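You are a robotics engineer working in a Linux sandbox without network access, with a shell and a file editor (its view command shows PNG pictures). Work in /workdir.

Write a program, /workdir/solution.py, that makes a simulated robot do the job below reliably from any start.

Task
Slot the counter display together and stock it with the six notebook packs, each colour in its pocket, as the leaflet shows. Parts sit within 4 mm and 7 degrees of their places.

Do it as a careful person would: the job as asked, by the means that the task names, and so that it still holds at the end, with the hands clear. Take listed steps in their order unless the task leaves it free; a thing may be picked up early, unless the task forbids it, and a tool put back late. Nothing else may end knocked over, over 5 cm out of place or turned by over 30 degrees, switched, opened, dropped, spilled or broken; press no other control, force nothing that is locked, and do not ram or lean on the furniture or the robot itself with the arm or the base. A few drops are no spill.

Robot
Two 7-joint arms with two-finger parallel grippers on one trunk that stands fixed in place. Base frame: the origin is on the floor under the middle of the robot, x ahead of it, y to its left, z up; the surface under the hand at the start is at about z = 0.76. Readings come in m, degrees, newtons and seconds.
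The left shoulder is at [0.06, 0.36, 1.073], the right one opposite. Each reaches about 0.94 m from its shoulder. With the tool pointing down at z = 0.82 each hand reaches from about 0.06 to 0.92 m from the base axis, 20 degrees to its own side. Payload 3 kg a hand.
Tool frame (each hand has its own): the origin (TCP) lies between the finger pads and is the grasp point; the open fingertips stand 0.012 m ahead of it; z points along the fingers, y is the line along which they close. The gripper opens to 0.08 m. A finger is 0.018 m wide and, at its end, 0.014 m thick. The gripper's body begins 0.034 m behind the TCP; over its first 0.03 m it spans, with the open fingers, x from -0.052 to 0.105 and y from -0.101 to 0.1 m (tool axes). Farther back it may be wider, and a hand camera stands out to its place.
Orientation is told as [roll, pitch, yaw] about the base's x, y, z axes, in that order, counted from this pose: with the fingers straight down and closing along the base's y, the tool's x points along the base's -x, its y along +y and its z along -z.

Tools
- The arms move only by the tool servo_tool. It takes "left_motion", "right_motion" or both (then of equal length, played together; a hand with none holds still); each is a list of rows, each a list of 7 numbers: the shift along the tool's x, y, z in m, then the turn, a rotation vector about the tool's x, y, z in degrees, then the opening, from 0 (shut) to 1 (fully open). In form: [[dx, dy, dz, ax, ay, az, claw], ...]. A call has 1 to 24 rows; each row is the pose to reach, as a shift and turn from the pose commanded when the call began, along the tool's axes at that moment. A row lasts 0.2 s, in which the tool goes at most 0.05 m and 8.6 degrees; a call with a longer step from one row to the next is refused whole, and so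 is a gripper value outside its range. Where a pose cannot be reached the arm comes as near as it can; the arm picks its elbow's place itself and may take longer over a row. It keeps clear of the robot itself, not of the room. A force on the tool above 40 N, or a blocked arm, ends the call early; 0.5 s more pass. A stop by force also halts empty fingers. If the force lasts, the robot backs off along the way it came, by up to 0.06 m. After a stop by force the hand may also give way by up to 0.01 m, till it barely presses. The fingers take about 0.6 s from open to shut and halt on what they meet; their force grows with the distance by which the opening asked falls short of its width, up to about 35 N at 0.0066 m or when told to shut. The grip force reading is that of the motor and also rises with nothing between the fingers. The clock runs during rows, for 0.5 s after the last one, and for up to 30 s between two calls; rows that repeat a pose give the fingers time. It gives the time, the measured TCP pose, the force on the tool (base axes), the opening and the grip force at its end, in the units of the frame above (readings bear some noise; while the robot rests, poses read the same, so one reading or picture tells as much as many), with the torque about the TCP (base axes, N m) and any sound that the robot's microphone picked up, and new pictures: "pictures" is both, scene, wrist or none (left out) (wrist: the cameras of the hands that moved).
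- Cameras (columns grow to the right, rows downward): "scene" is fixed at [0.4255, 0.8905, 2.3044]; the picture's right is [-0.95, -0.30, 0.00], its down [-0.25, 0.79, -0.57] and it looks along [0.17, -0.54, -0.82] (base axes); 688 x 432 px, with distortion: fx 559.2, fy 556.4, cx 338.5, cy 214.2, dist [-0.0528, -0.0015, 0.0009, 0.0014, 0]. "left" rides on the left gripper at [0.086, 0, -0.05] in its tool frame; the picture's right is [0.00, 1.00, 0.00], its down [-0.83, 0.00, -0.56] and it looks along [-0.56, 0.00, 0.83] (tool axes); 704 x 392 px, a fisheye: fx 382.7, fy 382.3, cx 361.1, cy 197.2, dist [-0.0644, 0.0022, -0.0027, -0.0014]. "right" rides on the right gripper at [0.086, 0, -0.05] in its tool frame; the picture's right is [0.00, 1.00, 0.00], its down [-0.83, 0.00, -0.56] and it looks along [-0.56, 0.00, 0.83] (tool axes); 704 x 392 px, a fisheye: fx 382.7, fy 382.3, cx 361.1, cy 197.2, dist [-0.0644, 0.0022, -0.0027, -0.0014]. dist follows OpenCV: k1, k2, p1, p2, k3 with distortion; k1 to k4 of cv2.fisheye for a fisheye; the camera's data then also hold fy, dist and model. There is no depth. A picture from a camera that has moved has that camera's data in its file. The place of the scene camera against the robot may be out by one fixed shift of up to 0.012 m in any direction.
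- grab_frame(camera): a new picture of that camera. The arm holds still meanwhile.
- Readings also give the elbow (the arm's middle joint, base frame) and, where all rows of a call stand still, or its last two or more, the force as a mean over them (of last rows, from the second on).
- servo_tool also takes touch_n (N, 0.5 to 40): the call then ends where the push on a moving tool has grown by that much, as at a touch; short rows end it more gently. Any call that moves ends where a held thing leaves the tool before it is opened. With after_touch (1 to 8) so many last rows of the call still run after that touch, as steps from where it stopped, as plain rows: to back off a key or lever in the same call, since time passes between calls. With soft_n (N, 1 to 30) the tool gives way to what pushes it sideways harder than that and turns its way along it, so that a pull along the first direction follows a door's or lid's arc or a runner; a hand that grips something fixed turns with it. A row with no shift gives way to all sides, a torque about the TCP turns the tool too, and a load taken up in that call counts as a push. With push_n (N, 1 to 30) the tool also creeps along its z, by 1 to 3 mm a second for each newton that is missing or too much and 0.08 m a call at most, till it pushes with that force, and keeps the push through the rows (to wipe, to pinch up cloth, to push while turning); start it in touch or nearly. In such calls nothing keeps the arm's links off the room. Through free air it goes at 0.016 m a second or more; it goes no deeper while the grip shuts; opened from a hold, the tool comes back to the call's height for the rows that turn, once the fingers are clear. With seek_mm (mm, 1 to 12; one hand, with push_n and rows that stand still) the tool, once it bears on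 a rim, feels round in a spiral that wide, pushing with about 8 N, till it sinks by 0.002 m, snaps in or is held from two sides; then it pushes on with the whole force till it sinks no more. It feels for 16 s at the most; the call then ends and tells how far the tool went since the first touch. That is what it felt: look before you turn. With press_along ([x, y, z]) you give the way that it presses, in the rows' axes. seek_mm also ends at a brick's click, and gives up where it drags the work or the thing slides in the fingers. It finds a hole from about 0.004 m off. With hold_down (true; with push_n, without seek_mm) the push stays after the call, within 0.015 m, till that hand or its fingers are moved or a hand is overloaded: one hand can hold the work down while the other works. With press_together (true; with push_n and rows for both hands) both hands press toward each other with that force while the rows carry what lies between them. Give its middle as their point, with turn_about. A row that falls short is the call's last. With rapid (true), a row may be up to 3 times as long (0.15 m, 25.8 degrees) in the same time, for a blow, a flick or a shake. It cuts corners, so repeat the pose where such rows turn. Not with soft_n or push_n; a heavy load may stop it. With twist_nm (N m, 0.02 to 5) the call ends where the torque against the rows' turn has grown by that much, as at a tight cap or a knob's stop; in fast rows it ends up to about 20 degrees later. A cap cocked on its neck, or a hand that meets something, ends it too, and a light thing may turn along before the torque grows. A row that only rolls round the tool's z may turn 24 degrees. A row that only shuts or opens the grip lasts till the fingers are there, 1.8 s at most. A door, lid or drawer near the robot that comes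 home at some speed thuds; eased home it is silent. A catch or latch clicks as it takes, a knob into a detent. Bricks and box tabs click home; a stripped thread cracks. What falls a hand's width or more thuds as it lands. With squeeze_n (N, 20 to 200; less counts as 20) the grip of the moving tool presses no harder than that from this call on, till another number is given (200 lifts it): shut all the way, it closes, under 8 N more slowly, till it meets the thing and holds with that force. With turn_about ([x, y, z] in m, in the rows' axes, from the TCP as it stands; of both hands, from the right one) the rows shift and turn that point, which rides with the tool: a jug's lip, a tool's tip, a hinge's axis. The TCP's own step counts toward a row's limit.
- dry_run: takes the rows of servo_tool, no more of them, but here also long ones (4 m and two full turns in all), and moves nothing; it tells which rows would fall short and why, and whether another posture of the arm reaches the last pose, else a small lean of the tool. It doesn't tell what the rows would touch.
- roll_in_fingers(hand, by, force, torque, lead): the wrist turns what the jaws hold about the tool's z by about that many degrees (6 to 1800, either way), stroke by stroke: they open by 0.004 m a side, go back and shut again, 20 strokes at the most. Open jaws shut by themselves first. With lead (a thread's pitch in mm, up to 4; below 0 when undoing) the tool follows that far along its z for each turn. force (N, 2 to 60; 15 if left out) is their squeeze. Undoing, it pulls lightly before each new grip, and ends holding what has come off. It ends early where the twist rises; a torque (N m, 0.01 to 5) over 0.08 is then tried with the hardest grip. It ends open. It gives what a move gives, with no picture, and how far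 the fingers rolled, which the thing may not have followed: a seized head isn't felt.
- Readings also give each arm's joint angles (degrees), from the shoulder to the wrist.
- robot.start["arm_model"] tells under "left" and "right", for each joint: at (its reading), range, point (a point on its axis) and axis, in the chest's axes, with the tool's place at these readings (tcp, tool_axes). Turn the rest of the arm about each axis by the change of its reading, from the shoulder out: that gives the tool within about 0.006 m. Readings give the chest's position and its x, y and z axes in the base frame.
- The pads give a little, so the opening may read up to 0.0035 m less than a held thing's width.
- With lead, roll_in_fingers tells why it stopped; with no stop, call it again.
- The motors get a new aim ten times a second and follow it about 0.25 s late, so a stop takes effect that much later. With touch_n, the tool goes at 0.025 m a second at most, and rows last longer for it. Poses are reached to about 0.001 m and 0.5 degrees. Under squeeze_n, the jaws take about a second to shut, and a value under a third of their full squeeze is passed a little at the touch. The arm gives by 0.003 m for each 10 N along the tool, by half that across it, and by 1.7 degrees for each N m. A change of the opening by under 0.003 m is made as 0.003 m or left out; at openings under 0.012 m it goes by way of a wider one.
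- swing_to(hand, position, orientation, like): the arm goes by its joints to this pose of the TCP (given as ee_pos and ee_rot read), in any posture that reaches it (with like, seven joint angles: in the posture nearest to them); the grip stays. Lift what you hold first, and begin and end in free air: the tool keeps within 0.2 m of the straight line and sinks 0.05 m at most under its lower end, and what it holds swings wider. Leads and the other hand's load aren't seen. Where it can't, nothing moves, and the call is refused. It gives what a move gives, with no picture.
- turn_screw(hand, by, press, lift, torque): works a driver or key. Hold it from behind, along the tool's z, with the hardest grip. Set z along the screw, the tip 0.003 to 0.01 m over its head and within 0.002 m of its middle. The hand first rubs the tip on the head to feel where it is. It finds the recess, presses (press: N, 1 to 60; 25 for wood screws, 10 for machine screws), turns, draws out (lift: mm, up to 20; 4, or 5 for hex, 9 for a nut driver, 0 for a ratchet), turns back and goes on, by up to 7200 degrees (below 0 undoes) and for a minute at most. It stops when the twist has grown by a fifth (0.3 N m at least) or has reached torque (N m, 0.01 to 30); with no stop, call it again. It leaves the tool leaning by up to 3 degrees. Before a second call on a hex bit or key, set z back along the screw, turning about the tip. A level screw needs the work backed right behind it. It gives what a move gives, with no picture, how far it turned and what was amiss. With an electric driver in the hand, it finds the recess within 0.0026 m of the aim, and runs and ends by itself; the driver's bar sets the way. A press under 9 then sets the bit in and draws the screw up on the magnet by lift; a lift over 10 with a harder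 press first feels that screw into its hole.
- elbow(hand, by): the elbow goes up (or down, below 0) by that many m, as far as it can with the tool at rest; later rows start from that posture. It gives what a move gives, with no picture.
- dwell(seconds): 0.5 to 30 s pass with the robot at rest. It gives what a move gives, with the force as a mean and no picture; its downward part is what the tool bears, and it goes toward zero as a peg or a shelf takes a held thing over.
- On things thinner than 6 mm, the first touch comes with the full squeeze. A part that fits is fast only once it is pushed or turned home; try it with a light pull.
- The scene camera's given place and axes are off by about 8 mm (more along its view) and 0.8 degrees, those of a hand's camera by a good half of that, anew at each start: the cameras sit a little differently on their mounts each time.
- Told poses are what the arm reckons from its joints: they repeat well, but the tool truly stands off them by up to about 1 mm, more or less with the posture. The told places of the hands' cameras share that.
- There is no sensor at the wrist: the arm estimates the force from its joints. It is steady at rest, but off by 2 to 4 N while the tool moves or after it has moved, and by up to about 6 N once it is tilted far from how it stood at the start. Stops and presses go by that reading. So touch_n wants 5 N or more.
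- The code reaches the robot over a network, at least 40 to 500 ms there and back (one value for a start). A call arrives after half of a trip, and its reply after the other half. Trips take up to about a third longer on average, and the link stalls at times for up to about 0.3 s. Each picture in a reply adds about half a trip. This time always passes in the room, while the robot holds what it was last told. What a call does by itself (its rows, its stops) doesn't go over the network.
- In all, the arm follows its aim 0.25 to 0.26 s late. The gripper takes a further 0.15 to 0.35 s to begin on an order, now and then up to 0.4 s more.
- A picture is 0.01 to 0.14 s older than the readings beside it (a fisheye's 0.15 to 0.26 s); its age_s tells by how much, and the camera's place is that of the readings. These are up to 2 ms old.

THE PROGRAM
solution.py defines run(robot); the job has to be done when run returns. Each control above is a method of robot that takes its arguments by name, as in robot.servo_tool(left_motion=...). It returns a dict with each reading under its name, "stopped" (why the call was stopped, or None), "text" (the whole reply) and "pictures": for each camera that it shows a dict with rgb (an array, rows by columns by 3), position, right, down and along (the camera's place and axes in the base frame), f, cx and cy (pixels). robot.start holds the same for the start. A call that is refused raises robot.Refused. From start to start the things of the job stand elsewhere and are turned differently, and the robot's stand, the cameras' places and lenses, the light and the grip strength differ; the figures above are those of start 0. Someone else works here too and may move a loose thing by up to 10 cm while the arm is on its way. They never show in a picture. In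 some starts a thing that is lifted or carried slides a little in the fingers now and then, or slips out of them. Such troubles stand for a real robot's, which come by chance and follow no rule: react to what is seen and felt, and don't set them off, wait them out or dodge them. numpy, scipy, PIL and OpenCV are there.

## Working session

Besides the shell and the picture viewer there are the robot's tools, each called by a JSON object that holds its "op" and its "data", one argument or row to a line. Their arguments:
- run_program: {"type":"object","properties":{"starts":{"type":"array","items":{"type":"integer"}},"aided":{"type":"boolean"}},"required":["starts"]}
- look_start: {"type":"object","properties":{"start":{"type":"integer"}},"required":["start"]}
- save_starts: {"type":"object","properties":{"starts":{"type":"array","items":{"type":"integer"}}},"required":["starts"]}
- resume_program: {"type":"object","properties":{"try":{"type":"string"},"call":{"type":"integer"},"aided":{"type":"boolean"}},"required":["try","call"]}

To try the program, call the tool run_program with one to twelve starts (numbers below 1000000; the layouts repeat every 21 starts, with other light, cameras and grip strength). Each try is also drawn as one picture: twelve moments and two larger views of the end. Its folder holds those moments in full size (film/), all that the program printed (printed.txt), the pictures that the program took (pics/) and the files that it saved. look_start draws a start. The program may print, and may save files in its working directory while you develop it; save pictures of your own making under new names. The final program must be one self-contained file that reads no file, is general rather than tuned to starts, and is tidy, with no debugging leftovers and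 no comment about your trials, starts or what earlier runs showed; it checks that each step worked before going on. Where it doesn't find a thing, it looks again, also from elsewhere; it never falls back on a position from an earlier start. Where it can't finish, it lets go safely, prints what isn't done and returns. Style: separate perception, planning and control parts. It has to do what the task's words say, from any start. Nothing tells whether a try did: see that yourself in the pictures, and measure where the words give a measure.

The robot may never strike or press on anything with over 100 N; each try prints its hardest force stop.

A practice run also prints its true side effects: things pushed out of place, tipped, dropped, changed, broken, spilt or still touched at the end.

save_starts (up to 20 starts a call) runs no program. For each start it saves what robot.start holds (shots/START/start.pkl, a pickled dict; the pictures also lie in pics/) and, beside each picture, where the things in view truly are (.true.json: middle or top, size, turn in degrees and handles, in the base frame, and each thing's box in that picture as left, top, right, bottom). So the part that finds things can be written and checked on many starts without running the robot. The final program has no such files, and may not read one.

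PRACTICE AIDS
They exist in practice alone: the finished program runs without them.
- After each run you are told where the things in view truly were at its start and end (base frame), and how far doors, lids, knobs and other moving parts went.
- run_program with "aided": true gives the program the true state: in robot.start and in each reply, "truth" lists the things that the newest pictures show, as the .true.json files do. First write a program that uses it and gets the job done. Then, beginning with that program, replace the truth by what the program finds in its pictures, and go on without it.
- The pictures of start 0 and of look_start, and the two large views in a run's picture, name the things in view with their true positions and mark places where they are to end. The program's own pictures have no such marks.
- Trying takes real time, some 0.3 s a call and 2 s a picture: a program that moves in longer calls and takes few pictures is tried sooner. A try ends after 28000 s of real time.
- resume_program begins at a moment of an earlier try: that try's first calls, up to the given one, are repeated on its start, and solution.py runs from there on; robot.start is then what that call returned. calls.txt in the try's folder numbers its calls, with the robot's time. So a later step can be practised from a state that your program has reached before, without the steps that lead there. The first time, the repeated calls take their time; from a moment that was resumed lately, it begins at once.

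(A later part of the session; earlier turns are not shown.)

View /workdir/v/a.png

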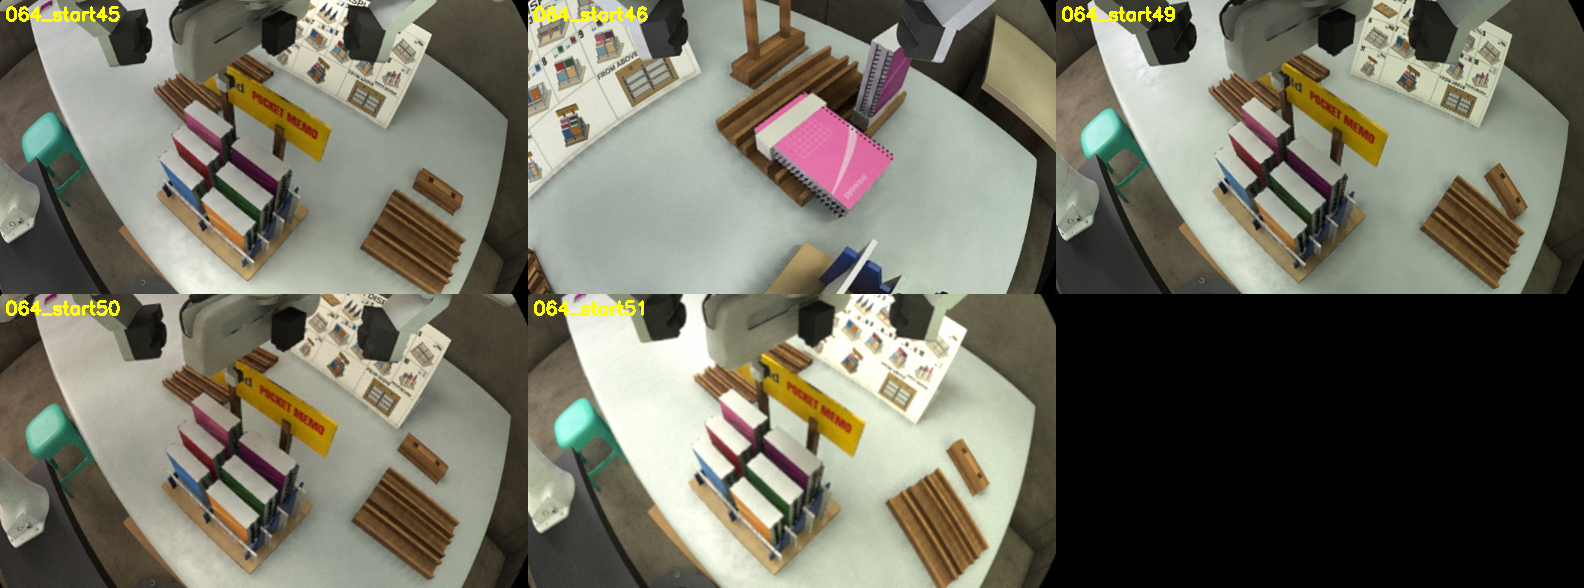

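```bash
cd /workdir && ls -lt dev/x_*.py; for f in x_pinch x_roll3 x_press x_wall x_two; do echo "#### $f"; cat dev/$f.py; done | cut -c1-220
```

```text
-rw-r--r-- 1 agent agent 1450 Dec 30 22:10 dev/x_drop2.py
-rw-r--r-- 1 agent agent  373 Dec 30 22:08 dev/x_two.py
-rw-r--r-- 1 agent agent 2638 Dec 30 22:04 dev/x_flip.py
-rw-r--r-- 1 agent agent 2718 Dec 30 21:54 dev/x_wall.py
-rw-r--r-- 1 agent agent 1458 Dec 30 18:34 dev/x_pinch.py
-rw-r--r-- 1 agent agent 1999 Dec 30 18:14 dev/x_roll2.py
-rw-r--r-- 1 agent agent 2096 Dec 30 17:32 dev/x_roll3.py
-rw-r--r-- 1 agent agent 2587 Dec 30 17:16 dev/x_roll.py
-rw-r--r-- 1 agent agent  622 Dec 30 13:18 dev/x_down.py
-rw-r--r-- 1 agent agent  604 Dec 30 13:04 dev/x_turn.py
-rw-r--r-- 1 agent agent 1266 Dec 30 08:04 dev/x_drop.py
-rw-r--r-- 1 agent agent 2116 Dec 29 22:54 dev/x_board.py
-rw-r--r-- 1 agent agent 2019 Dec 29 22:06 dev/x_press.py
-rw-r--r-- 1 agent agent 1276 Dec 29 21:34 dev/x_grip.py
#### x_pinch

def _work(s):
    t, arms = s.table, s.arms
    part = t.lost.pop(); t.loose.append([part]); part.pose = pose((0.5432, -0.3468, 0.775), -45.18, 0, 90)
    s.locate(part, [s.overlook(part)], 0.02)
    pinches, way, place = plan_raise(part, t.scene())
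    pinches = {h: (raised(tool, -0.004), out) for h, (tool, out) in pinches.items()}
    def move(shifts, outward=0.0, **options):
        return arms.follow({hand: [pose(shift + outward * share * out) @ arms.aim[hand]
                                   for shift, share in zip(shifts, np.linspace(0, 1, len(shifts) + 1)[1:])]
                            for hand, (_, out) in pinches.items()}, **options)
    s.hover({hand: pose(PINCH_GAP * out) @ tool for hand, (tool, out) in pinches.items()})
    move(np.linspace(-0.005, -0.05, 10)[:, None] * EZ, touch_n=10)
    move(np.zeros((16, 3)), -PINCH_GAP - 0.005, touch_n=8)
    move(np.zeros((2, 3)), -_CFG['squeeze'])
    back = unit(way[1] * (1, 1, 0)); r, h = 0.1 - PINCH_INSET, 0.015
    arc = [back * (r - r * np.cos(a) + h * np.sin(a)) + EZ * (r * np.sin(a) + h * np.cos(a) - h) for a in np.radians(np.linspace(0, 90, _CFG['rows'] + 1)[1:])]
    arms.follow({hand: [pose(shift) @ arms.aim[hand] for shift in arc + arc[-1:]] + [pose(arc[-1] + k * out) @ arms.aim[hand] for k in (0.004, 0.009, 0.015)] for hand, (_, out) in pinches.items()})
    for h in HANDS: arms.picture(h)
    move(np.outer((0.01, 0.03, 0.05), EZ))
    raise _Done
Job.work = _work
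#### x_roll3

def _work(s):
    t, arms = s.table, s.arms
    part = t.lost.pop(); t.loose.append([part]); part.pose = pose((0.5432, -0.3468, 0.775), -45.18, 0, 90)
    hand = 'right'
    def frame(side=1):
        up = part.pose[:3, 1] * np.sign(part.pose[2, 1]); out = side * part.pose[:3, 0]
        f = pose(part.middle * (1, 1, 0) + TABLE_Z * EZ); f[:3, :3] = np.transpose([out, np.cross(up, out), up]); return f
    def see(tag):
        b = part.pose
        arms.straight(hand, raised(arms.aim[hand], 0.06), 0.015)
        s.locate(part, [s.overlook(part)], 0.03)
        _log('RESULT', tag, _d(b, part.pose), _fmt(part.pose))
    def fy(f, pos, yaws=(0, 180)):
        return next(p for p in (f @ tool_pose(pos, y) for y in yaws) if reaches(hand, p))
    for test in _CFG['tests']:
        f = frame()
        if test in ('shut', 'open'):
            tool = fy(f, (0, 0 if test == 'shut' else -0.05, 0.03 + FINGER_TIP), (180, 0))
            s.look_from(hand, raised(tool, 0.05))
            if test == 'shut': arms.set_opening(hand, 0)
            arms.straight(hand, raised(tool, 0.008)); s.lower(hand, 0.016, 6)
            p = raised(arms.tool(hand), -0.004)
            for k in range(3):
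                arms.follow({hand: [pose(-f[:3, 0] * 0.007 * (k + j / 4)) @ p for j in range(1, 5)]}); _log('  F', arms.force(hand) @ f[:3, :3])
            see(test)
        if test == 'corner':
            sgn = np.sign(f[:3, 1] @ part.pose[:3, 2])
            tool = fy(f, (-0.05 + 0.02, sgn * (0.0735 - 0.02), 0.004 + FINGER_TIP), (-45 * sgn, 180 - 45 * sgn))
            s.look_from(hand, raised(tool, 0.06))
            arms.probe(hand, np.outer(cautious_steps(0.06, [0.033]), -EZ))
            arms.set_opening(hand, 0, 24); _log('  width', arms.opening(hand)); arms.picture(hand)
            arms.follow({hand: [raised(arms.aim[hand], 0.005 * k) for k in range(1, 7)]}); _log('  width', arms.opening(hand)); arms.picture(hand)
            arms.follow({hand: [raised(arms.aim[hand], -0.005 * k) for k in range(1, 6)]})
            arms.set_opening(hand, 0.08)
            see(test)
Job.work = _work
#### x_press
def _stages(self):
    arms, table = self.arms, self.table
    self.site = plan_site(table.display[0], table.racked)
    self.drag_plinth()
    _dump(self, 'bring_plinth')
    r = [g[0] for g in table.loose]
    self.clear_away([Body('plinth', self.site, Shape().block(0.4, 0.5, 0.1))])
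    _dump(self, 'bring_plinth')
    P = table.display[0]
    for k, (out, turn) in enumerate(((-EY, 50), (-EY, 30), (-EX, 45))):
        away = abs(out @ P.shape.size) / 2 + 0.016
        loc = {h: tool_pose(SIDE[h] * out * away + 0.024 * EZ, 0) for h in HANDS}
        for h in HANDS:
            yaw = min((0, 90, 180, 270), key=lambda y: abs(wrap(yaw_of(P.pose) + turn / 2 + y + 10 * SIDE[h])))
            loc[h] = tool_pose(SIDE[h] * out * (away + (0.008 if (yaw % 180 == 0) == (abs(out[1]) > 0) else 0)) + 0.024 * EZ, yaw)
        first = {h: P.pose @ loc[h] for h in HANDS}
        _log('first', [_fmt(t @ DOWN) for t in first.values()])
        self.hover(first, table.display)
        arms.follow({h: [raised(first[h], l) for l in np.linspace(0.045, 0, 10)] for h in HANDS}, touch_n=10)
        arms.follow({h: [arms.aim[h]] * 10 for h in HANDS}, push_n=12, press_together=True)
        _log(arms.state['text'][:60], arms.state['stopped'], [(_d(first[h], arms.tool(h)), arms.force(h)) for h in HANDS], arms.state['text'].split('chest axes')[-1][50:600])
        c = P.pose.copy()
        paths = {h: [c @ pose(yaw=a) @ inverse(c) @ arms.aim[h] for a in np.linspace(0, turn, 2 + int(abs(turn) / 3))] for h in HANDS}
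        arms.follow(paths, push_n=12, press_together=True)
        _log(arms.state['stopped'], [(_d(paths[h][-1], arms.tool(h)), arms.force(h)) for h in HANDS], arms.state['text'].split('chest axes')[-1][50:600])
        place_bodies(table.display, c @ pose(yaw=turn))
        arms.follow({h: [pose(P.pose[:3, :3] @ out * SIDE[h] * d) @ arms.aim[h] for d in (0.004, 0.008)] for h in HANDS})
        self.rise_and_see(HANDS, table.display)
        _log('now', _fmt(P.pose))
    return []
Job.stages = _stages
#### x_wall

def _work(s):
    t, arms = s.table, s.arms
    part = t.lost.pop(); t.loose.append([part]); part.pose = pose((0.5432, -0.3468, 0.775), -45.18, 0, 90)
    hand = 'right'
    rho, press, slide, shut = _CFG.get('rho', 14), _CFG.get('press', 0.004), _CFG.get('slide', 0.012), _CFG.get('shut', 0.009)
    L, th = 0.1, 0.03
    a = th - 0.08 * np.sin(np.radians(rho))
    out = _CFG.get('side', -1) * part.pose[:3, 0] * np.sign(part.pose[0, 0])
    F = pose((part.middle - out * (L - 0.05)) * (1, 1, 0) + TABLE_Z * EZ, np.degrees(np.arctan2(out[1], out[0])))
    def tool(theta, yaw, w=0.08, dx=0.0, dz=0.0):
        A = F @ pose((dx, 0, dz)) @ pose(pitch=-theta) @ pose((L, 0, a))
        return A @ pose(pitch=rho + max(0, theta - _CFG.get('last', 55))) @ tool_pose((-w / 2, 0, FINGER_TIP), yaw)
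    for y in (90, -90):
        tt = np.array([tool(k, y) for k in range(0, 91, 10)]); w = Wrist(hand, tt)
        _log(y, reaches(hand, tt).astype(int), 'tilt', tilt_of(tt).round(), 'str', w.stretch.round(2), 'bend', w.bend.round(), 'roll', w.roll.round(), 'twist', w.twist.round())
    yaws = sorted((90, -90), key=lambda y: -reaches(hand, np.array([tool(k, y) for k in range(0, 91, 10)])).sum())
    _log('yaws', yaws, [round(clearance(hand_movers(0.08), [tool(k, y) for k in range(0, 91, 10)], [TABLE, *t.scene(without=[part])]).min(), 4) for y in (90, -90)])
    yaw = yaws[0]
    s.look_from(hand, tool(0, yaw, dx=0.004, dz=0.04))
    watch = _CFG.get('watch')
    if watch: s.look_at('left', part.middle, (60, 45, 75), distances=(0.36, 0.4, 0.45, 0.5), slants=((35, 12), (45, 0)))
    arms.straight(hand, tool(0, yaw, dx=0.005, dz=0.028))
    s.lower(hand, 0.034, 6)
    dz = (arms.tool(hand) - tool(0, yaw))[2, 3]; _log('dz', dz)
    f0 = arms.force(hand)
    def rows(poses, ws):
        motion = [[*pose_step(inverse(arms.aim[hand]) @ p).tolist(), w / 0.08] for p, w in zip(poses, ws)]
        arms.state = arms.call('servo_tool', **{hand + '_motion': motion}); arms.claw[hand] = ws[-1] / 0.08
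        arms.aim[hand] = arms.tool(hand) if arms.state['stopped'] else poses[-1]
        _log('   F', ((arms.force(hand) - f0) @ F[:3, :3]).round(1), 'w', arms.opening(hand), 'grip', arms.state[hand + '_gripper_force'], 'lag', ((arms.tool(hand) - poses[-1])[:3, 3] @ F[:3, :3] * 1e3).round(1))
        arms.picture('left' if watch else hand)
    rows([tool(0, yaw, dx=d, dz=dz + 0.001) for d in (0.003, 0.001, -0.001)], [0.08] * 3)
    for group in _CFG['prog']:
        rows([tool(th_, yaw, w / 1000, -x / 1000, dz - p / 1000) for th_, w, x, p in group], [g[1] / 1000 for g in group])
    arms.straight(hand, raised(arms.aim[hand], 0.04), 0.01); arms.picture(hand)
    _dump(s, 'lost')
    raise _Done
Job.work = _work
#### x_two

def _work(s):
    t, arms = s.table, s.arms
    part = t.lost.pop(); t.loose.append([part]); part.pose = pose((0.5432, -0.3468, 0.775), -45.18, 0, 90)
    shifts = np.array([pose(np.array([-0.055, 0.15, 0]) * k) for k in np.linspace(0, 1, 15)])
    s.drag(part, *plan_touch(part, shifts, t.scene(without=[part])), 16)
    _dump(s, 'lost')
    raise _Done
Job.work = _work
```

```bash
cd /workdir && cat src/a_model.py | sed -n 1,330p
```

```text
"""Builds the counter display and stocks it, step by step as its leaflet shows.

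Parts of this file:
  MODEL       shapes of the kit, of its racks and of the hands; the leaflet's places
  PERCEPTION  finds those shapes in the hand cameras' pictures
  PLANNING    reach, clearance, routes, grasps and the building site
  CONTROL     moves the arms and the fingers
  JOB         the leaflet's steps, each one checked before the next
"""
import copy
import functools
import itertools
from contextlib import suppress

import cv2
import numpy as np
from scipy.optimize import linear_sum_assignment
from scipy.spatial.transform import Rotation

# ======================================================================================
# MODEL
# A thing's frame: origin in the middle of its foot, x to the right, y to the back, z up.
# Lengths are in m and angles in degrees.
# ======================================================================================

TABLE_Z = 0.76
HANDS = ("left", "right")
EX, EY, EZ = np.eye(3)


def pose(position=(0, 0, 0), yaw=0.0, pitch=0.0, roll=0.0):
    matrix = np.eye(4)
    matrix[:3, :3] = Rotation.from_euler("xyz", [roll, pitch, yaw], degrees=True).as_matrix()
    matrix[:3, 3] = position
    return matrix


def step_pose(step):
    """The pose(s) of a shift and a rotation vector, given as six numbers."""
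    step = np.asarray(step, float)
    matrix = np.zeros(step.shape[:-1] + (4, 4))
    matrix[..., :3, :3] = Rotation.from_rotvec(step[..., 3:], degrees=True).as_matrix()
    matrix[..., :3, 3] = step[..., :3]
    matrix[..., 3, 3] = 1
    return matrix


def pose_step(matrix):
    return np.r_[matrix[:3, 3], Rotation.from_matrix(matrix[:3, :3]).as_rotvec(degrees=True)]


def inverse(matrix):
    result = np.eye(4)
    result[:3, :3] = matrix[:3, :3].T
    result[:3, 3] = -matrix[:3, :3].T @ matrix[:3, 3]
    return result


def rigid(matrix):
    """The pose, rid of the rounding errors that products of poses gather."""
    result, turn = matrix.copy(), matrix[:3, :3]
    result[:3, :3] = 1.5 * turn - 0.5 * turn @ turn.T @ turn
    return result


def apply(matrix, points):
    return np.asarray(points) @ matrix[:3, :3].T + matrix[:3, 3]


def raised(matrix, height):
    return pose((0, 0, height)) @ matrix


def blend(start, end, share):
    return start @ step_pose(pose_step(inverse(start) @ end) * share)


def gap_between(first, second):
    """Distance and angle between two poses."""
    step = pose_step(inverse(first) @ second)
    return np.linalg.norm(step[:3]), np.linalg.norm(step[3:])


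def yaw_of(matrix):
    return np.degrees(np.arctan2(matrix[1, 0], matrix[0, 0]))


def wrap(angle, period=360.0):
    return (angle + period / 2) % period - period / 2


def unit(vector):
    vector = np.asarray(vector, float)
    return vector / np.maximum(np.linalg.norm(vector, axis=-1, keepdims=True), 1e-12)


class Shape:
    """Boxes that fill a thing, and points along its edges with the two faces that meet there."""

    SPACING = 0.004

    def __init__(self):
        self.lows, self.highs = np.zeros((0, 3)), np.zeros((0, 3))
        self.edges = np.zeros((0, 6, 3))  # point, direction, then normal and breadth of each face
        self.lines = []                   # the two ends of each edge

    @property
    def size(self):
        return self.highs.max(0) - self.lows.min(0)

    @property
    def middle(self):
        return (self.highs.max(0) + self.lows.min(0)) / 2

    @property
    def ends(self):
        """Its left end and its right one, at the foot."""
        return np.outer((-0.5, 0.5), self.size * EX)

    @property
    def corners(self):
        return np.array([corner for ends in zip(self.lows, self.highs) for corner in itertools.product(*zip(*ends))])

    def fill(self, low, high):
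        self.lows, self.highs = np.vstack([self.lows, low]), np.vstack([self.highs, high])
        return self

    def edge(self, start, end, *faces):
        start, end = np.asarray(start, float), np.asarray(end, float)
        count = max(1, round(np.linalg.norm(end - start) / self.SPACING))
        rows = np.tile([start, unit(end - start), *faces], (count, 1, 1))
        rows[:, 0] += np.outer((np.arange(count) + 0.5) / count, end - start)
        self.edges = np.concatenate([self.edges, rows])
        self.lines.append((start, end))

    def box(self, low, high, along=(0, 1, 2), foot=True):
        """A box with its edges along the given axes."""
        ends, size, axes = np.array([low, high], float), np.subtract(high, low), np.eye(3)
        for axis in along:
            a, b = [i for i in range(3) if i != axis]
            for i, j in itertools.product((0, 1), repeat=2):
                if b == 2 and j == 0 and not foot:
                    continue
                start = ends[0].copy()
                start[a], start[b] = ends[i, a], ends[j, b]
                out_a, out_b = axes[a] * (2 * i - 1), axes[b] * (2 * j - 1)
                self.edge(start, start + axes[axis] * size[axis],
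                          out_a, -out_b * size[b], out_b, -out_a * size[a])
        return self.fill(low, high)

    def block(self, x, y, top, bottom=0.0, at=(0, 0), **options):
        return self.box([at[0] - x / 2, at[1] - y / 2, bottom],
                        [at[0] + x / 2, at[1] + y / 2, top], **options)

    def recess(self, at, x, y, top, depth):
        """The rim of a slot or hole in a top face."""
        for out, half, run in ((EX, x / 2, EY * y / 2), (EY, y / 2, EX * x / 2)):
            for side in (-1, 1):
                middle = np.array([*at, top]) + side * half * out
                self.edge(middle - run, middle + run, EZ, side * out * 0.015, -side * out, -EZ * depth)

    def plate(self, outline, thickness):
        """A flat part in the x-z plane; the outline runs anticlockwise."""
        corners = np.array([[x, 0, z] for x, z in outline])
        sides = np.roll(corners, -1, 0) - corners
        outs, half = unit(np.cross(EY, sides)), EY * thickness / 2
        for i, (corner, side, out) in enumerate(zip(corners, sides, outs)):
            if np.linalg.norm(side) > 0.003:
                for face in (-1, 1):
                    self.edge(corner + face * half, corner + side + face * half,
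                              face * EY, -out * 0.02, out, -face * 2 * half)
            if unit(sides[i - 1]) @ out > 0.3:
                self.edge(corner - half, corner + half, out, side, outs[i - 1], -sides[i - 1])
        return self


PLATE = 0.004                                   # thickness of panels and boards
PLINTH_TOP, SLOT_DEPTH = 0.026, 0.018
SLOT_X, SLOT_Y = (-0.11, 0.0, 0.11), -0.0105
HOLE_X, HOLE_Y = (-0.055, 0.055), 0.0745
NOTCH_AT = (-0.0567, -0.0189, 0.0189, 0.0567)   # along a panel, from its low end
NOTCH_ENTRY = 0.0265                            # how high a board is when it enters the notches
BOARD_HEIGHT = {"price board": 0.045, "low board": 0.075, "high board": 0.105, "tall board": 0.135}
POST_SIDE, POST_LENGTH, POST_SLOT = 0.014, 0.2555, 0.025
PACK_THICKNESS = 0.029
RACK_FLOOR = 0.006


def plinth_shape():
    shape = Shape().block(0.27, 0.193, PLINTH_TOP)
    for x in SLOT_X:
        shape.recess((x, SLOT_Y), 0.0046, 0.1412, PLINTH_TOP, SLOT_DEPTH)
    for x in HOLE_X:
        shape.recess((x, HOLE_Y), 0.0148, 0.0148, PLINTH_TOP, SLOT_DEPTH)
    return shape


def panel_shape():
    shape, flat, notch, bevel, t = Shape(), 0.0133, 0.0024, 0.0018, PLATE / 2
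    outline = [(-0.07, bevel), (-0.07 + bevel, 0), (0.07 - bevel, 0), (0.07, bevel)]
    for at, height in reversed(list(zip(NOTCH_AT, BOARD_HEIGHT.values()))):
        top = height + SLOT_DEPTH
        outline += [(at + flat, top), (at + notch + bevel, top), (at + notch, top - bevel),
                    (at + notch, top - 0.028), (at - notch, top - 0.028), (at - notch, top - bevel),
                    (at - notch - bevel, top), (at - flat, top)]
        shape.fill([at - flat, -t, 0], [at - notch, t, top])
        shape.fill([at - notch, -t, 0], [at + notch, t, top - 0.028])
        shape.fill([at + notch, -t, 0], [at + flat, t, top])
        if at < NOTCH_AT[-1]:
            shape.fill([at + flat, -t, 0], [at + flat + 0.0056, t, top + 0.007])
            shape.fill([at + flat + 0.0056, -t, 0], [at + flat + 0.0112, t, top + 0.022])
    return shape.plate(outline, PLATE)


def board_shape(height, slots=SLOT_X):
    shape, slot, bevel, t, deep = Shape(), 0.0024, 0.0018, PLATE / 2, height - 0.0275
    outline, left = [(-0.125, height), (-0.125, 0)], -0.125
    for x in slots:
        outline += [(x - slot - bevel, 0), (x - slot, bevel), (x - slot, deep),
                    (x + slot, deep), (x + slot, bevel), (x + slot + bevel, 0)]
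        shape.fill([left, -t, 0], [x - slot, t, height])
        shape.fill([x - slot, -t, deep], [x + slot, t, height])
        left = x + slot
    shape.fill([left, -t, 0], [0.125, t, height])
    return shape.plate(outline + [(0.125, 0), (0.125, height)], PLATE)


def post_shape():
    """Its slot runs along its y."""
    half, slot, bevel, top, floor = POST_SIDE / 2, 0.0024, 0.0012, POST_LENGTH, POST_LENGTH - POST_SLOT
    side = [(half, 0), (half, top), (slot + bevel, top), (slot, top - bevel), (slot, floor)]
    shape = Shape().plate(side + [(-x, z) for x, z in reversed(side)], POST_SIDE)
    shape.fill([-half, -half, 0], [half, half, floor])
    return shape.fill([-half, -half, floor], [-slot, half, top]).fill([slot, -half, floor], [half, half, top])


def pack_shape():
    tray = Shape().block(0.1, 0.03, 0.034)
    return tray.block(0.09, PACK_THICKNESS, 0.147, 0.034, foot=False)


def board_rack_shape():
    shape = Shape().block(0.2, 0.297, RACK_FLOOR, along=(1,))
    for row, side in itertools.product(range(8), (-1, 1)):
        shape.block(0.2, 0.006, 0.022, RACK_FLOOR, (0, -0.14 + 0.04 * row + side * 0.0055), foot=False)
    return shape


def pack_rack_shape():
    shape = Shape().block(0.252, 0.166, RACK_FLOOR, along=(1,))
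    for y, side in itertools.product((-0.06, 0, 0.06), (-1, 1)):
        shape.block(0.252, 0.006, 0.026, RACK_FLOOR, (0, y + side * 0.02), foot=False)
    return shape


SHAPES = {
    "plinth": plinth_shape(),
    "panel": panel_shape(),
    **{name: board_shape(height) for name, height in BOARD_HEIGHT.items()},
    "header": board_shape(0.075, ()),
    "low riser": Shape().block(0.101, 0.03, 0.03),
    "tall riser": Shape().block(0.101, 0.03, 0.06),
    "pack": pack_shape(),
    "post": post_shape(),
    "board rack": board_rack_shape(),
    "pack rack": pack_rack_shape(),
    "post stand": Shape().block(0.15, 0.06, 0.005, foot=False).block(0.15, 0.04, 0.0335, 0.005, foot=False),
}

# Colours as (red - green, blue - green) over the sum, after balancing on the table.
COLOURS = {
    "white": (0.0, -0.01), "wood": (0.11, -0.11), "yellow": (0.12, -0.38), "navy": (-0.10, 0.30),
    "red": (0.52, 0.0), "pink": (0.28, 0.12), "purple": (0.32, 0.23), "blue": (-0.28, 0.29),
    "green": (-0.42, -0.33), "orange": (0.30, -0.29),
}
PRINTED = {"header": 0.0, "price board": -0.125}    # from where on their fronts bear red words
KIND_COLOUR = {"panel": "navy", "header": "yellow", "pack": "white", **dict.fromkeys(BOARD_HEIGHT, "white")}

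# The leaflet's pockets, by rows from the front, each as (left, right).
POCKETS = (("blue", "orange"), ("red", "green"), ("pink", "purple"))
POCKET_FLOOR = (0.0, 0.03, 0.06)
# No finger fits into a pocket beside a part, so these are let go from up to this high over its floor.
POCKETED = {"low riser": 0.103, "tall riser": 0.123, "pack": 0.014}
# A part that has slid in the fingers may be let go higher still, while its place already guides it.
GUIDED = {**dict.fromkeys(BOARD_HEIGHT, 0.02), "pack": 0.02}

# What the racks hold, and where.
BOARD_RACK = [(kind, pose((-0.009 * (kind == "panel"), -0.14 + 0.04 * row, RACK_FLOOR)))
              for row, kind in enumerate(("price board", "header", "low board", "high board",
                                          "panel", "panel", "panel", "tall board"))]
PACK_RACK = [("pack", pose((x, y, RACK_FLOOR))) for y in (-0.06, 0, 0.06) for x in (-0.065, 0.065)]
POST_STAND = [("post", pose((x, 0, 0.004), yaw=90)) for x in (-0.04, 0.04)]
MOST_LEAN = {"board rack": 4.2, "post stand": 1.4}      # of the parts that stand loosely in them


def panel_place(x):
    return pose((x, SLOT_Y, PLINTH_TOP - SLOT_DEPTH), yaw=90)


def board_place(kind):
    return pose((0, SLOT_Y + NOTCH_AT[list(BOARD_HEIGHT).index(kind)], PLINTH_TOP))


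def pocket_place(row, side, height=0.0):
    y = SLOT_Y + (NOTCH_AT[row] + NOTCH_AT[row + 1]) / 2
    return pose(((-0.055, 0.055)[side], y, PLINTH_TOP + height))


def post_place(x):
    return pose((x, HOLE_Y, PLINTH_TOP - SLOT_DEPTH), yaw=90)


HEADER_PLACE = pose((0, HOLE_Y, PLINTH_TOP - SLOT_DEPTH + POST_LENGTH - POST_SLOT))


class Step:
    """One of the leaflet's steps: the name of a part and its place on the plinth, later the part itself."""

    def __init__(self, name, place):
        self.name, self.place, self.part = name, place, None


def leaflet():
    steps = [Step("panel", panel_place(x)) for x in SLOT_X]
    steps += [Step(kind, board_place(kind)) for kind in BOARD_HEIGHT]
    steps += [Step(kind, pocket_place(row, side)) for row, kind in ((1, "low riser"), (2, "tall riser"))
              for side in (0, 1)]
    steps += [Step(f"{colour} pack", pocket_place(row, side, POCKET_FLOOR[row]))
              for row, colours in enumerate(POCKETS) for side, colour in enumerate(colours)]
    return steps + [Step("post", post_place(x)) for x in HOLE_X] + [Step("header", HEADER_PLACE)]
```

```bash
cd /workdir && ls -ld --time-style=full-iso runs/0[345]* runs/06* | awk '{print $7,$9}' | cut -c1-8,19- | tr '\n' ';'; echo; for r in $(grep -l "push_n\|two hands" runs/0[45]*_start13/log.txt); do echo "## $r"; tail -12 $r | cut -c1-330; done | head -150
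```

```text
09:14:38 runs/030_start26;09:41:07 runs/031_start32;10:00:55 runs/031_start35;09:54:10 runs/031_start38;09:58:50 runs/031_start42;09:51:23 runs/031_start44;09:54:35 runs/031_start47;09:57:13 runs/031_start48;10:24:26 runs/032_start32;10:30:17 runs/033_start47;10:35:09 runs/034_start47;13:02:00 runs/035_start32;13:01:34 runs/035_start35;12:59:47 runs/035_start38;13:01:34 runs/035_start42;13:01:48 runs/035_start44;13:00:17 runs/035_start47;12:58:35 runs/035_start48;13:09:24 runs/036_start42;13:19:47 runs/037_start38;14:04:16 runs/038_start32;14:15:29 runs/038_start35;14:06:12 runs/038_start42;13:57:50 runs/038_start44;14:30:30 runs/038_start47;13:27:46 runs/038_start48;14:43:10 runs/039_start1;14:47:11 runs/040_start13;17:15:23 runs/041_start13;17:19:31 runs/042_start13;17:23:47 runs/043_start13;17:25:32 runs/044_start13;17:33:40 runs/045_start13;17:48:56 runs/046_start13;18:15:23 runs/047_start13;18:26:55 runs/048_start13;18:33:58 runs/049_start13;18:35:47 runs/050_start13;19:24:17 runs/051_start31;19:25:23 runs/051_start34;19:21:00 runs/051_start36;19:27:36 runs/051_start37;19:25:22 runs/051_start39;19:23:08 runs/051_start40;19:25:36 runs/051_start41;19:22:07 runs/051_start43;21:32:39 runs/052_start13;21:34:00 runs/053_start13;21:36:00 runs/054_start13;21:50:51 runs/055_start13;21:52:37 runs/056_start13;21:55:01 runs/057_start13;22:04:21 runs/058_start13;22:05:22 runs/059_start13;22:06:19 runs/060_start13;22:09:20 runs/061_start13;23:32:05 runs/062_start2;23:39:55 runs/063_start2;00:19:01 runs/064_start45;00:11:28 runs/064_start46;00:22:36 runs/064_start49;00:17:00 runs/064_start50;00:19:34 runs/064_start51;
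## runs/048_start13/log.txt
[ 174  407.3]   confirm pack True (2.55 0.36 -0.00 | -0.59 -0.13 1.24) sup 0.78
[ 174  407.3]   FOUND red pack 4 (545.6 -343.9 775.0 | 90.00 0.00 -44.10) rel (380.2 -192.1 15.0 | 90.00 -0.00 46.84) sup 0.78
[ 174  407.3] RESULT (545.6 -343.9 775.0 | 90.00 0.00 -44.10)
[ 175  414.1]    . servo_tool {}  l [ 0.3927 -0.2805  1.0777] F[1.0, 1.3, -1.0] w0.0796
[ 176  415.5]    . servo_tool {}  l [ 0.3928 -0.2802  1.1083] F[-0.9, -0.9, -1.8] w0.0796
[ 177  416.8]    . servo_tool {}  r [ 0.3795 -0.5691  1.1003] F[2.2, 0.9, -3.6] w0.08
[ 178  417.9]    . servo_tool {}  r [ 0.3796 -0.5698  1.1304] F[2.3, 0.8, -0.9] w0.08
[ 179  423.9]    . servo_tool {}  l [0.3788 0.569  1.1098] F[-0.8, -1.3, -1.4] w0.0796
[ 180  425.7]    . servo_tool {}  l [0.3784 0.5696 1.0615] F[-0.4, 0.5, 0.7] w0.0796
[ 181  426.9]    . servo_tool {}  l [0.3803 0.5698 1.0595] F[-1.1, 0.6, 1.0] w0.0796
[ 182  428.3]    . servo_tool {}  r [ 0.3796 -0.5703  1.0609] F[1.5, -0.9, -0.4] w0.08
[ 182  428.3] end; cpu 21
## runs/049_start13/log.txt
[  67  151.8]    . servo_tool {}  l [ 0.5314 -0.3255  0.8413] F[-0.1, 0.6, -0.5] w0.0 r [ 0.4358 -0.4579  0.837 ] F[2.9, -1.5, 1.7] w0.0
[  67  151.8]   two hands 3 Q [60.6, 66.4, -14.2, 52.2, 34.3, 51.9, -109.6] [45.5, 15.3, -68.3, 155.6, 94.4, 51.5, 41.6] F [-0.1  0.6 -0.5] [ 2.9 -1.5  1.7] miss 0.8 1.0
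[  70  153.9]    . servo_tool {}  l [ 0.537  -0.3315  0.8598] F[-0.5, -0.3, -0.3] w0.0 r [ 0.4411 -0.4643  0.8549] F[3.0, 0.0, 1.2] w0.0
[  70  153.9]   two hands 3 Q [59.7, 67.6, -14.3, 47.1, 33.2, 55.3, -107.8] [48.4, 9.4, -72.4, 155.5, 88.8, 47.1, 45.1] F [-0.5 -0.3 -0.3] [3.  0.  1.2] miss 0.9 0.5
[  73  156.0]    . servo_tool {}  l [ 0.5376 -0.3316  0.849 ] F[-1.4, -1.8, 0.8] w0.0 r [ 0.4411 -0.464   0.844 ] F[2.7, -0.3, -0.1] w0.0
[  73  156.0]   two hands 3 Q [59.4, 69.0, -13.9, 46.1, 33.1, 54.8, -107.8] [45.4, 14.2, -69.1, 154.8, 92.3, 50.9, 43.1] F [-1.4 -1.8  0.8] [ 2.7 -0.3 -0.1] miss 0.8 0.8
[  74  157.9]    . servo_tool {}  l [ 0.547  -0.3224  0.8488] F[-1.0, -1.2, 0.7] w0.0 r [ 0.4319 -0.4738  0.844 ] F[3.3, 0.4, 0.2] w0.0
[  74  157.9]   two hands 6 Q [58.6, 68.2, -13.7, 47.6, 33.2, 54.4, -109.1] [44.4, 13.5, -70.4, 155.5, 90.5, 51.2, 42.3] F [-1.  -1.2  0.7] [3.3 0.4 0.2] miss 0.9 0.9
[  77  160.2]    . servo_tool {}  l [ 0.547  -0.322   0.8984] F[0.1, -0.8, 1.1] w0.0 r [ 0.4311 -0.4733  0.8937] F[2.8, 2.2, 1.4] w0.0
[  77  160.2]   two hands 3 Q [58.7, 63.4, -13.9, 49.1, 31.9, 57.6, -107.9] [39.9, -15.4, -67.3, 159.9, 65.0, 28.5, 59.7] F [ 0.1 -0.8  1.1] [2.8 2.2 1.4] miss 0.4 0.6
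[  77  160.2] DEV STOP
[  77  160.2] end; cpu 1
## runs/050_start13/log.txt
[  56  142.3]    . servo_tool {'touch_n': 10} STOP row 10 (right hand): touch l [ 0.5278 -0.296   0.7813] F[0.5, 0.5, 0.8] w0.0 r [ 0.4048 -0.4545  0.7769] F[3.1, -1.0, 1.7] w0.0
[  56  142.3]   two hands 10 Q [61.6, 66.0, -14.5, 62.1, 39.8, 44.3, -116.6] [38.1, 31.8, -59.2, 156.7, 107.9, 64.9, 31.4] F [0.5 0.5 0.8] [ 3.1 -1.   1.7] miss 0.6 0.9
[  57  146.2]    . servo_tool {'touch_n': 8}  l [ 0.5194 -0.3045  0.7813] F[6.1, 6.2, 2.1] w0.0 r [ 0.4137 -0.4459  0.777 ] F[-1.6, -6.1, 0.6] w0.0
[  57  146.2]   two hands 16 Q [62.4, 66.4, -14.5, 61.4, 39.2, 44.0, -115.0] [39.2, 31.2, -58.2, 156.1, 109.0, 63.4, 32.5] F [6.1 6.2 2.1] [-1.6 -6.1  0.6] miss 4.1 3.6
[  58  147.4]    . servo_tool {}  l [ 0.5199 -0.3048  0.7808] F[13.1, 13.7, 2.2] w0.0 r [ 0.4149 -0.444   0.7769] F[-8.1, -14.7, -0.6] w0.0
[  58  147.4]   two hands 2 Q [62.6, 66.6, -14.8, 61.2, 38.9, 43.9, -114.2] [39.7, 31.0, -58.1, 156.1, 109.3, 62.5, 32.9] F [13.1 13.7  2.2] [ -8.1 -14.7  -0.6] miss 11.2 8.4
[  59  149.0]    . servo_tool {}  l [ 0.5413 -0.3415  0.8395] F[1.0, -1.7, -0.3] w0.0 r [ 0.4661 -0.484   0.8428] F[1.4, 1.8, 1.1] w0.0
[  59  149.0]   two hands 8 Q [57.1, 79.9, -15.0, 27.5, 32.6, 61.5, -103.7] [43.0, 23.3, -68.4, 149.7, 93.8, 58.7, 44.8] F [ 1.  -1.7 -0.3] [1.4 1.8 1.1] miss 57.8 35.9
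[  62  151.1]    . servo_tool {}  l [ 0.5409 -0.3418  0.8884] F[-0.3, 1.1, 0.0] w0.0 r [ 0.4662 -0.4845  0.8931] F[3.3, -0.2, -0.8] w0.0
[  62  151.1]   two hands 3 Q [56.9, 71.0, -10.8, 36.2, 27.8, 61.2, -103.5] [66.3, 9.7, -92.6, 151.9, 81.6, 49.2, 53.3] F [-0.3  1.1  0. ] [ 3.3 -0.2 -0.8] miss 58.2 35.4
[  62  151.1] DEV STOP
[  62  151.1] end; cpu 0
```

```bash
cd /workdir && for r in 047 049 050; do echo "## $r"; grep -v "two hands" runs/${r}_start13/log.txt | cut -c1-210 | tail -28; done; grep -h "pack" runs/064_start45/printed.txt | head; ls runs/049_start13 runs/049_start13/pics
```

```text
## 047
[  42  104.2] weight?
[  42  104.2] TRIAL 15 0.008 0.005 1 1 (464.3 -501.5 801.3 | 0.00 -15.00 134.82)
[  47  115.3]    . servo_tool {'touch_n': 6} STOP row 11 (right hand): touch r [ 0.4654 -0.5018  0.8011] F[2.2, 0.5, 1.6] w0.0796
[  47  115.3]   lower 16.0 left 7.6
[  48  117.3]    done None F [-0.5  0.5  0.7]
[  53  129.1]   confirm pack True (-1.15 -0.00 -0.48 | -0.00 0.18 0.00) sup 0.81
[  53  129.1] RESULT (542.7 -345.7 775.0 | 90.00 -0.00 -45.00)
[  53  129.1] EXC Traceback (most recent call last):
  File "solution.py", line 3165, in run
  File "solution.py", line 3010, in run
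  File "solution.py", line 3192, in _work
TypeError: 'NoneType' object is not callable
[  53  129.1] end; cpu 0
## 049
[  45  111.8] WAY [[ 0.      0.      0.    ]
 [ 0.0226 -0.0226  0.075 ]
 [ 0.0226 -0.0226  0.075 ]
 [ 0.0226 -0.0226  0.063 ]] (542.4 -345.7 810.0 | 135.05 90.00 0.00) [('(520.3 -303.3 784.7 | 165.09 13.49 31.18)', array([ 0.7077,  0.7065, -0.    ])), ('(412.3 -447.1 780.1 | -169.40 -40.88 28.99)', array([-0
[  46  113.3]    . servo_tool {}  l [0.3803 0.5703 1.0601] F[-1.0, -2.0, -0.3] w0.08
[  47  115.1]    . swing_to {'hand': 'left', 'position': [0.38, 0.57, 1.06], 'orientation': [0.0, 0.0, 0.0], 'like': [30, -30, 0, 140, 0, 65, 30]}  l [0.3799 0.5699 1.0598] F[-0.5, 0.0, 1.2] w0.08
[  47  115.1]   unwind left [-13.9, -29.9, -18.3, 148.6, -10.4, 60.4, -24.6] -> [13.4, -39.0, -42.7, 147.6, -27.9, 65.8, -9.9] 1.8s
[  48  117.3]    . servo_tool {}  r [ 0.3797 -0.5703  1.0596] F[2.7, 2.0, 0.3] w0.0796
[  49  119.4]    . swing_to {'hand': 'right', 'position': [0.38, -0.57, 1.06], 'orientation': [0.0, 0.0, 0.0], 'like': [30, -30, 0, 140, 0, 65, 30]}  r [ 0.38   -0.5702  1.0603] F[1.3, -0.8, -0.6] w0.0796
[  49  119.4]   unwind right [-27.6, -28.6, -5.6, 148.9, -2.7, 59.6, -30.8] -> [13.5, -39.1, -42.8, 147.5, -28.0, 66.0, -10.1] 2.1s
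[  50  121.3]    . servo_tool {'squeeze_n': 200}  l [0.3799 0.5697 1.0599] F[-0.4, 0.3, 0.6] w0.0
[  51  126.7]    . servo_tool {}  l [ 0.5271 -0.2957  1.0602] F[1.5, 0.0, -0.6] w0.0
[  52  128.6]    . servo_tool {}  l [ 0.5285 -0.2958  0.8365] F[-0.4, -1.0, 0.9] w0.0
[  53  130.4]    . servo_tool {'squeeze_n': 200}  r [ 0.3799 -0.5702  1.0605] F[2.2, -0.4, 1.4] w0.0
[  54  135.5]    . servo_tool {}  r [ 0.404  -0.4546  1.0215] F[3.1, 0.1, 3.1] w0.0
[  55  137.6]    . servo_tool {}  r [ 0.4048 -0.4551  0.8306] F[2.9, 0.1, 1.6] w0.0
[  56  140.3]    . servo_tool {'touch_n': 10}  l [ 0.5282 -0.295   0.7852] F[-0.2, -0.3, 1.8] w0.0 r [ 0.4047 -0.4552  0.7807] F[2.6, 0.3, 2.1] w0.0
[  57  144.4]    . servo_tool {'touch_n': 8} STOP row 16 (left hand): touch l [ 0.5201 -0.3038  0.7852] F[2.4, 1.9, 0.9] w0.0 r [ 0.4133 -0.4465  0.7803] F[2.1, -0.8, 0.3] w0.0
[  58  145.5]    . servo_tool {}  l [ 0.5207 -0.3047  0.7859] F[10.0, 9.5, 1.1] w0.0 r [ 0.415  -0.445   0.7805] F[-5.2, -9.3, 0.3] w0.0
[  61  147.6]    . servo_tool {}  l [ 0.5226 -0.3118  0.8033] F[5.7, 5.2, -0.9] w0.0 r [ 0.4225 -0.4484  0.7997] F[-2.5, -4.2, -0.6] w0.0
[  64  149.6]    . servo_tool {}  l [ 0.5264 -0.3199  0.8224] F[-0.3, -0.4, 0.6] w0.0 r [ 0.4298 -0.4523  0.818 ] F[3.9, 0.0, 0.1] w0.0
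[  67  151.8]    . servo_tool {}  l [ 0.5314 -0.3255  0.8413] F[-0.1, 0.6, -0.5] w0.0 r [ 0.4358 -0.4579  0.837 ] F[2.9, -1.5, 1.7] w0.0
[  70  153.9]    . servo_tool {}  l [ 0.537  -0.3315  0.8598] F[-0.5, -0.3, -0.3] w0.0 r [ 0.4411 -0.4643  0.8549] F[3.0, 0.0, 1.2] w0.0
[  73  156.0]    . servo_tool {}  l [ 0.5376 -0.3316  0.849 ] F[-1.4, -1.8, 0.8] w0.0 r [ 0.4411 -0.464   0.844 ] F[2.7, -0.3, -0.1] w0.0
[  74  157.9]    . servo_tool {}  l [ 0.547  -0.3224  0.8488] F[-1.0, -1.2, 0.7] w0.0 r [ 0.4319 -0.4738  0.844 ] F[3.3, 0.4, 0.2] w0.0
[  77  160.2]    . servo_tool {}  l [ 0.547  -0.322   0.8984] F[0.1, -0.8, 1.1] w0.0 r [ 0.4311 -0.4733  0.8937] F[2.8, 2.2, 1.4] w0.0
[  77  160.2] DEV STOP
[  77  160.2] end; cpu 1
## 050
[  43  109.7]    . servo_tool {}  l [0.3787 0.5699 1.0598] F[-0.7, -1.8, -0.2] w0.08
[  44  111.8]    . servo_tool {}  r [ 0.4416 -0.4211  0.9906] F[3.1, 0.8, 1.4] w0.0796
[  45  111.8]   confirm pack True (-1.35 -0.00 -0.25 | -0.00 0.13 0.00) sup 0.80
[  46  113.4]    . servo_tool {}  l [0.3802 0.5703 1.0602] F[-1.3, -1.7, 0.0] w0.08
[  47  115.1]    . swing_to {'hand': 'left', 'position': [0.38, 0.57, 1.06], 'orientation': [0.0, 0.0, 0.0], 'like': [30, -30, 0, 140, 0, 65, 30]}  l [0.3799 0.5699 1.0597] F[-0.3, 0.4, 1.1] w0.08
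[  47  115.1]   unwind left [-13.9, -29.9, -18.3, 148.6, -10.4, 60.4, -24.6] -> [13.4, -39.0, -42.7, 147.6, -27.9, 65.8, -9.9] 1.7s
[  48  117.3]    . servo_tool {}  r [ 0.3797 -0.5702  1.0596] F[2.7, 2.0, 0.4] w0.0796
[  49  119.4]    . swing_to {'hand': 'right', 'position': [0.38, -0.57, 1.06], 'orientation': [0.0, 0.0, 0.0], 'like': [30, -30, 0, 140, 0, 65, 30]}  r [ 0.3803 -0.5704  1.0608] F[0.8, 0.0, -0.5] w0.0796
[  49  119.4]   unwind right [-27.6, -28.6, -5.6, 148.9, -2.7, 59.6, -30.8] -> [13.4, -39.0, -42.7, 147.4, -27.9, 65.9, -10.2] 2.1s
[  50  121.3]    . servo_tool {'squeeze_n': 200}  l [0.3799 0.5697 1.0599] F[0.4, 0.3, 0.4] w0.0
[  51  127.2]    . servo_tool {}  l [ 0.5285 -0.2943  1.0603] F[1.1, 0.6, -1.0] w0.0
[  52  129.9]    . servo_tool {}  l [ 0.5279 -0.2958  0.8314] F[1.1, 1.0, 1.5] w0.0
[  53  131.8]    . servo_tool {'squeeze_n': 200}  r [ 0.3801 -0.5701  1.0604] F[1.5, 0.4, 0.3] w0.0
[  54  137.0]    . servo_tool {}  r [ 0.404  -0.4545  1.0216] F[2.6, 0.1, 1.7] w0.0
[  55  139.2]    . servo_tool {}  r [ 0.4048 -0.4554  0.8266] F[2.0, -0.3, 1.7] w0.0
[  56  142.3]    . servo_tool {'touch_n': 10} STOP row 10 (right hand): touch l [ 0.5278 -0.296   0.7813] F[0.5, 0.5, 0.8] w0.0 r [ 0.4048 -0.4545  0.7769] F[3.1, -1.0, 1.7] w0.0
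[  57  146.2]    . servo_tool {'touch_n': 8}  l [ 0.5194 -0.3045  0.7813] F[6.1, 6.2, 2.1] w0.0 r [ 0.4137 -0.4459  0.777 ] F[-1.6, -6.1, 0.6] w0.0
[  58  147.4]    . servo_tool {}  l [ 0.5199 -0.3048  0.7808] F[13.1, 13.7, 2.2] w0.0 r [ 0.4149 -0.444   0.7769] F[-8.1, -14.7, -0.6] w0.0
[  59  149.0]    . servo_tool {}  l [ 0.5413 -0.3415  0.8395] F[1.0, -1.7, -0.3] w0.0 r [ 0.4661 -0.484   0.8428] F[1.4, 1.8, 1.1] w0.0
[  62  151.1]    . servo_tool {}  l [ 0.5409 -0.3418  0.8884] F[-0.3, 1.1, 0.0] w0.0 r [ 0.4662 -0.4845  0.8931] F[3.3, -0.2, -0.8] w0.0
[  62  151.1] DEV STOP
[  62  151.1] end; cpu 0
runs/049_start13:
calls.txt
film
film.png
log.txt
pics
printed.txt
solution.py

runs/049_start13/pics:
056_left.json
056_left.png
060_right.json
060_right.png
078_left.json
078_left.png
079_right.json
079_right.png
081_left.json
081_left.png
082_right.json
082_right.png
084_left.json
084_left.png
085_right.json
085_right.png
087_left.json
087_left.png
088_right.json
088_right.png
091_left.json
091_left.png
092_right.json
092_right.png
095_left.json
095_left.png
096_right.json
096_right.png
```

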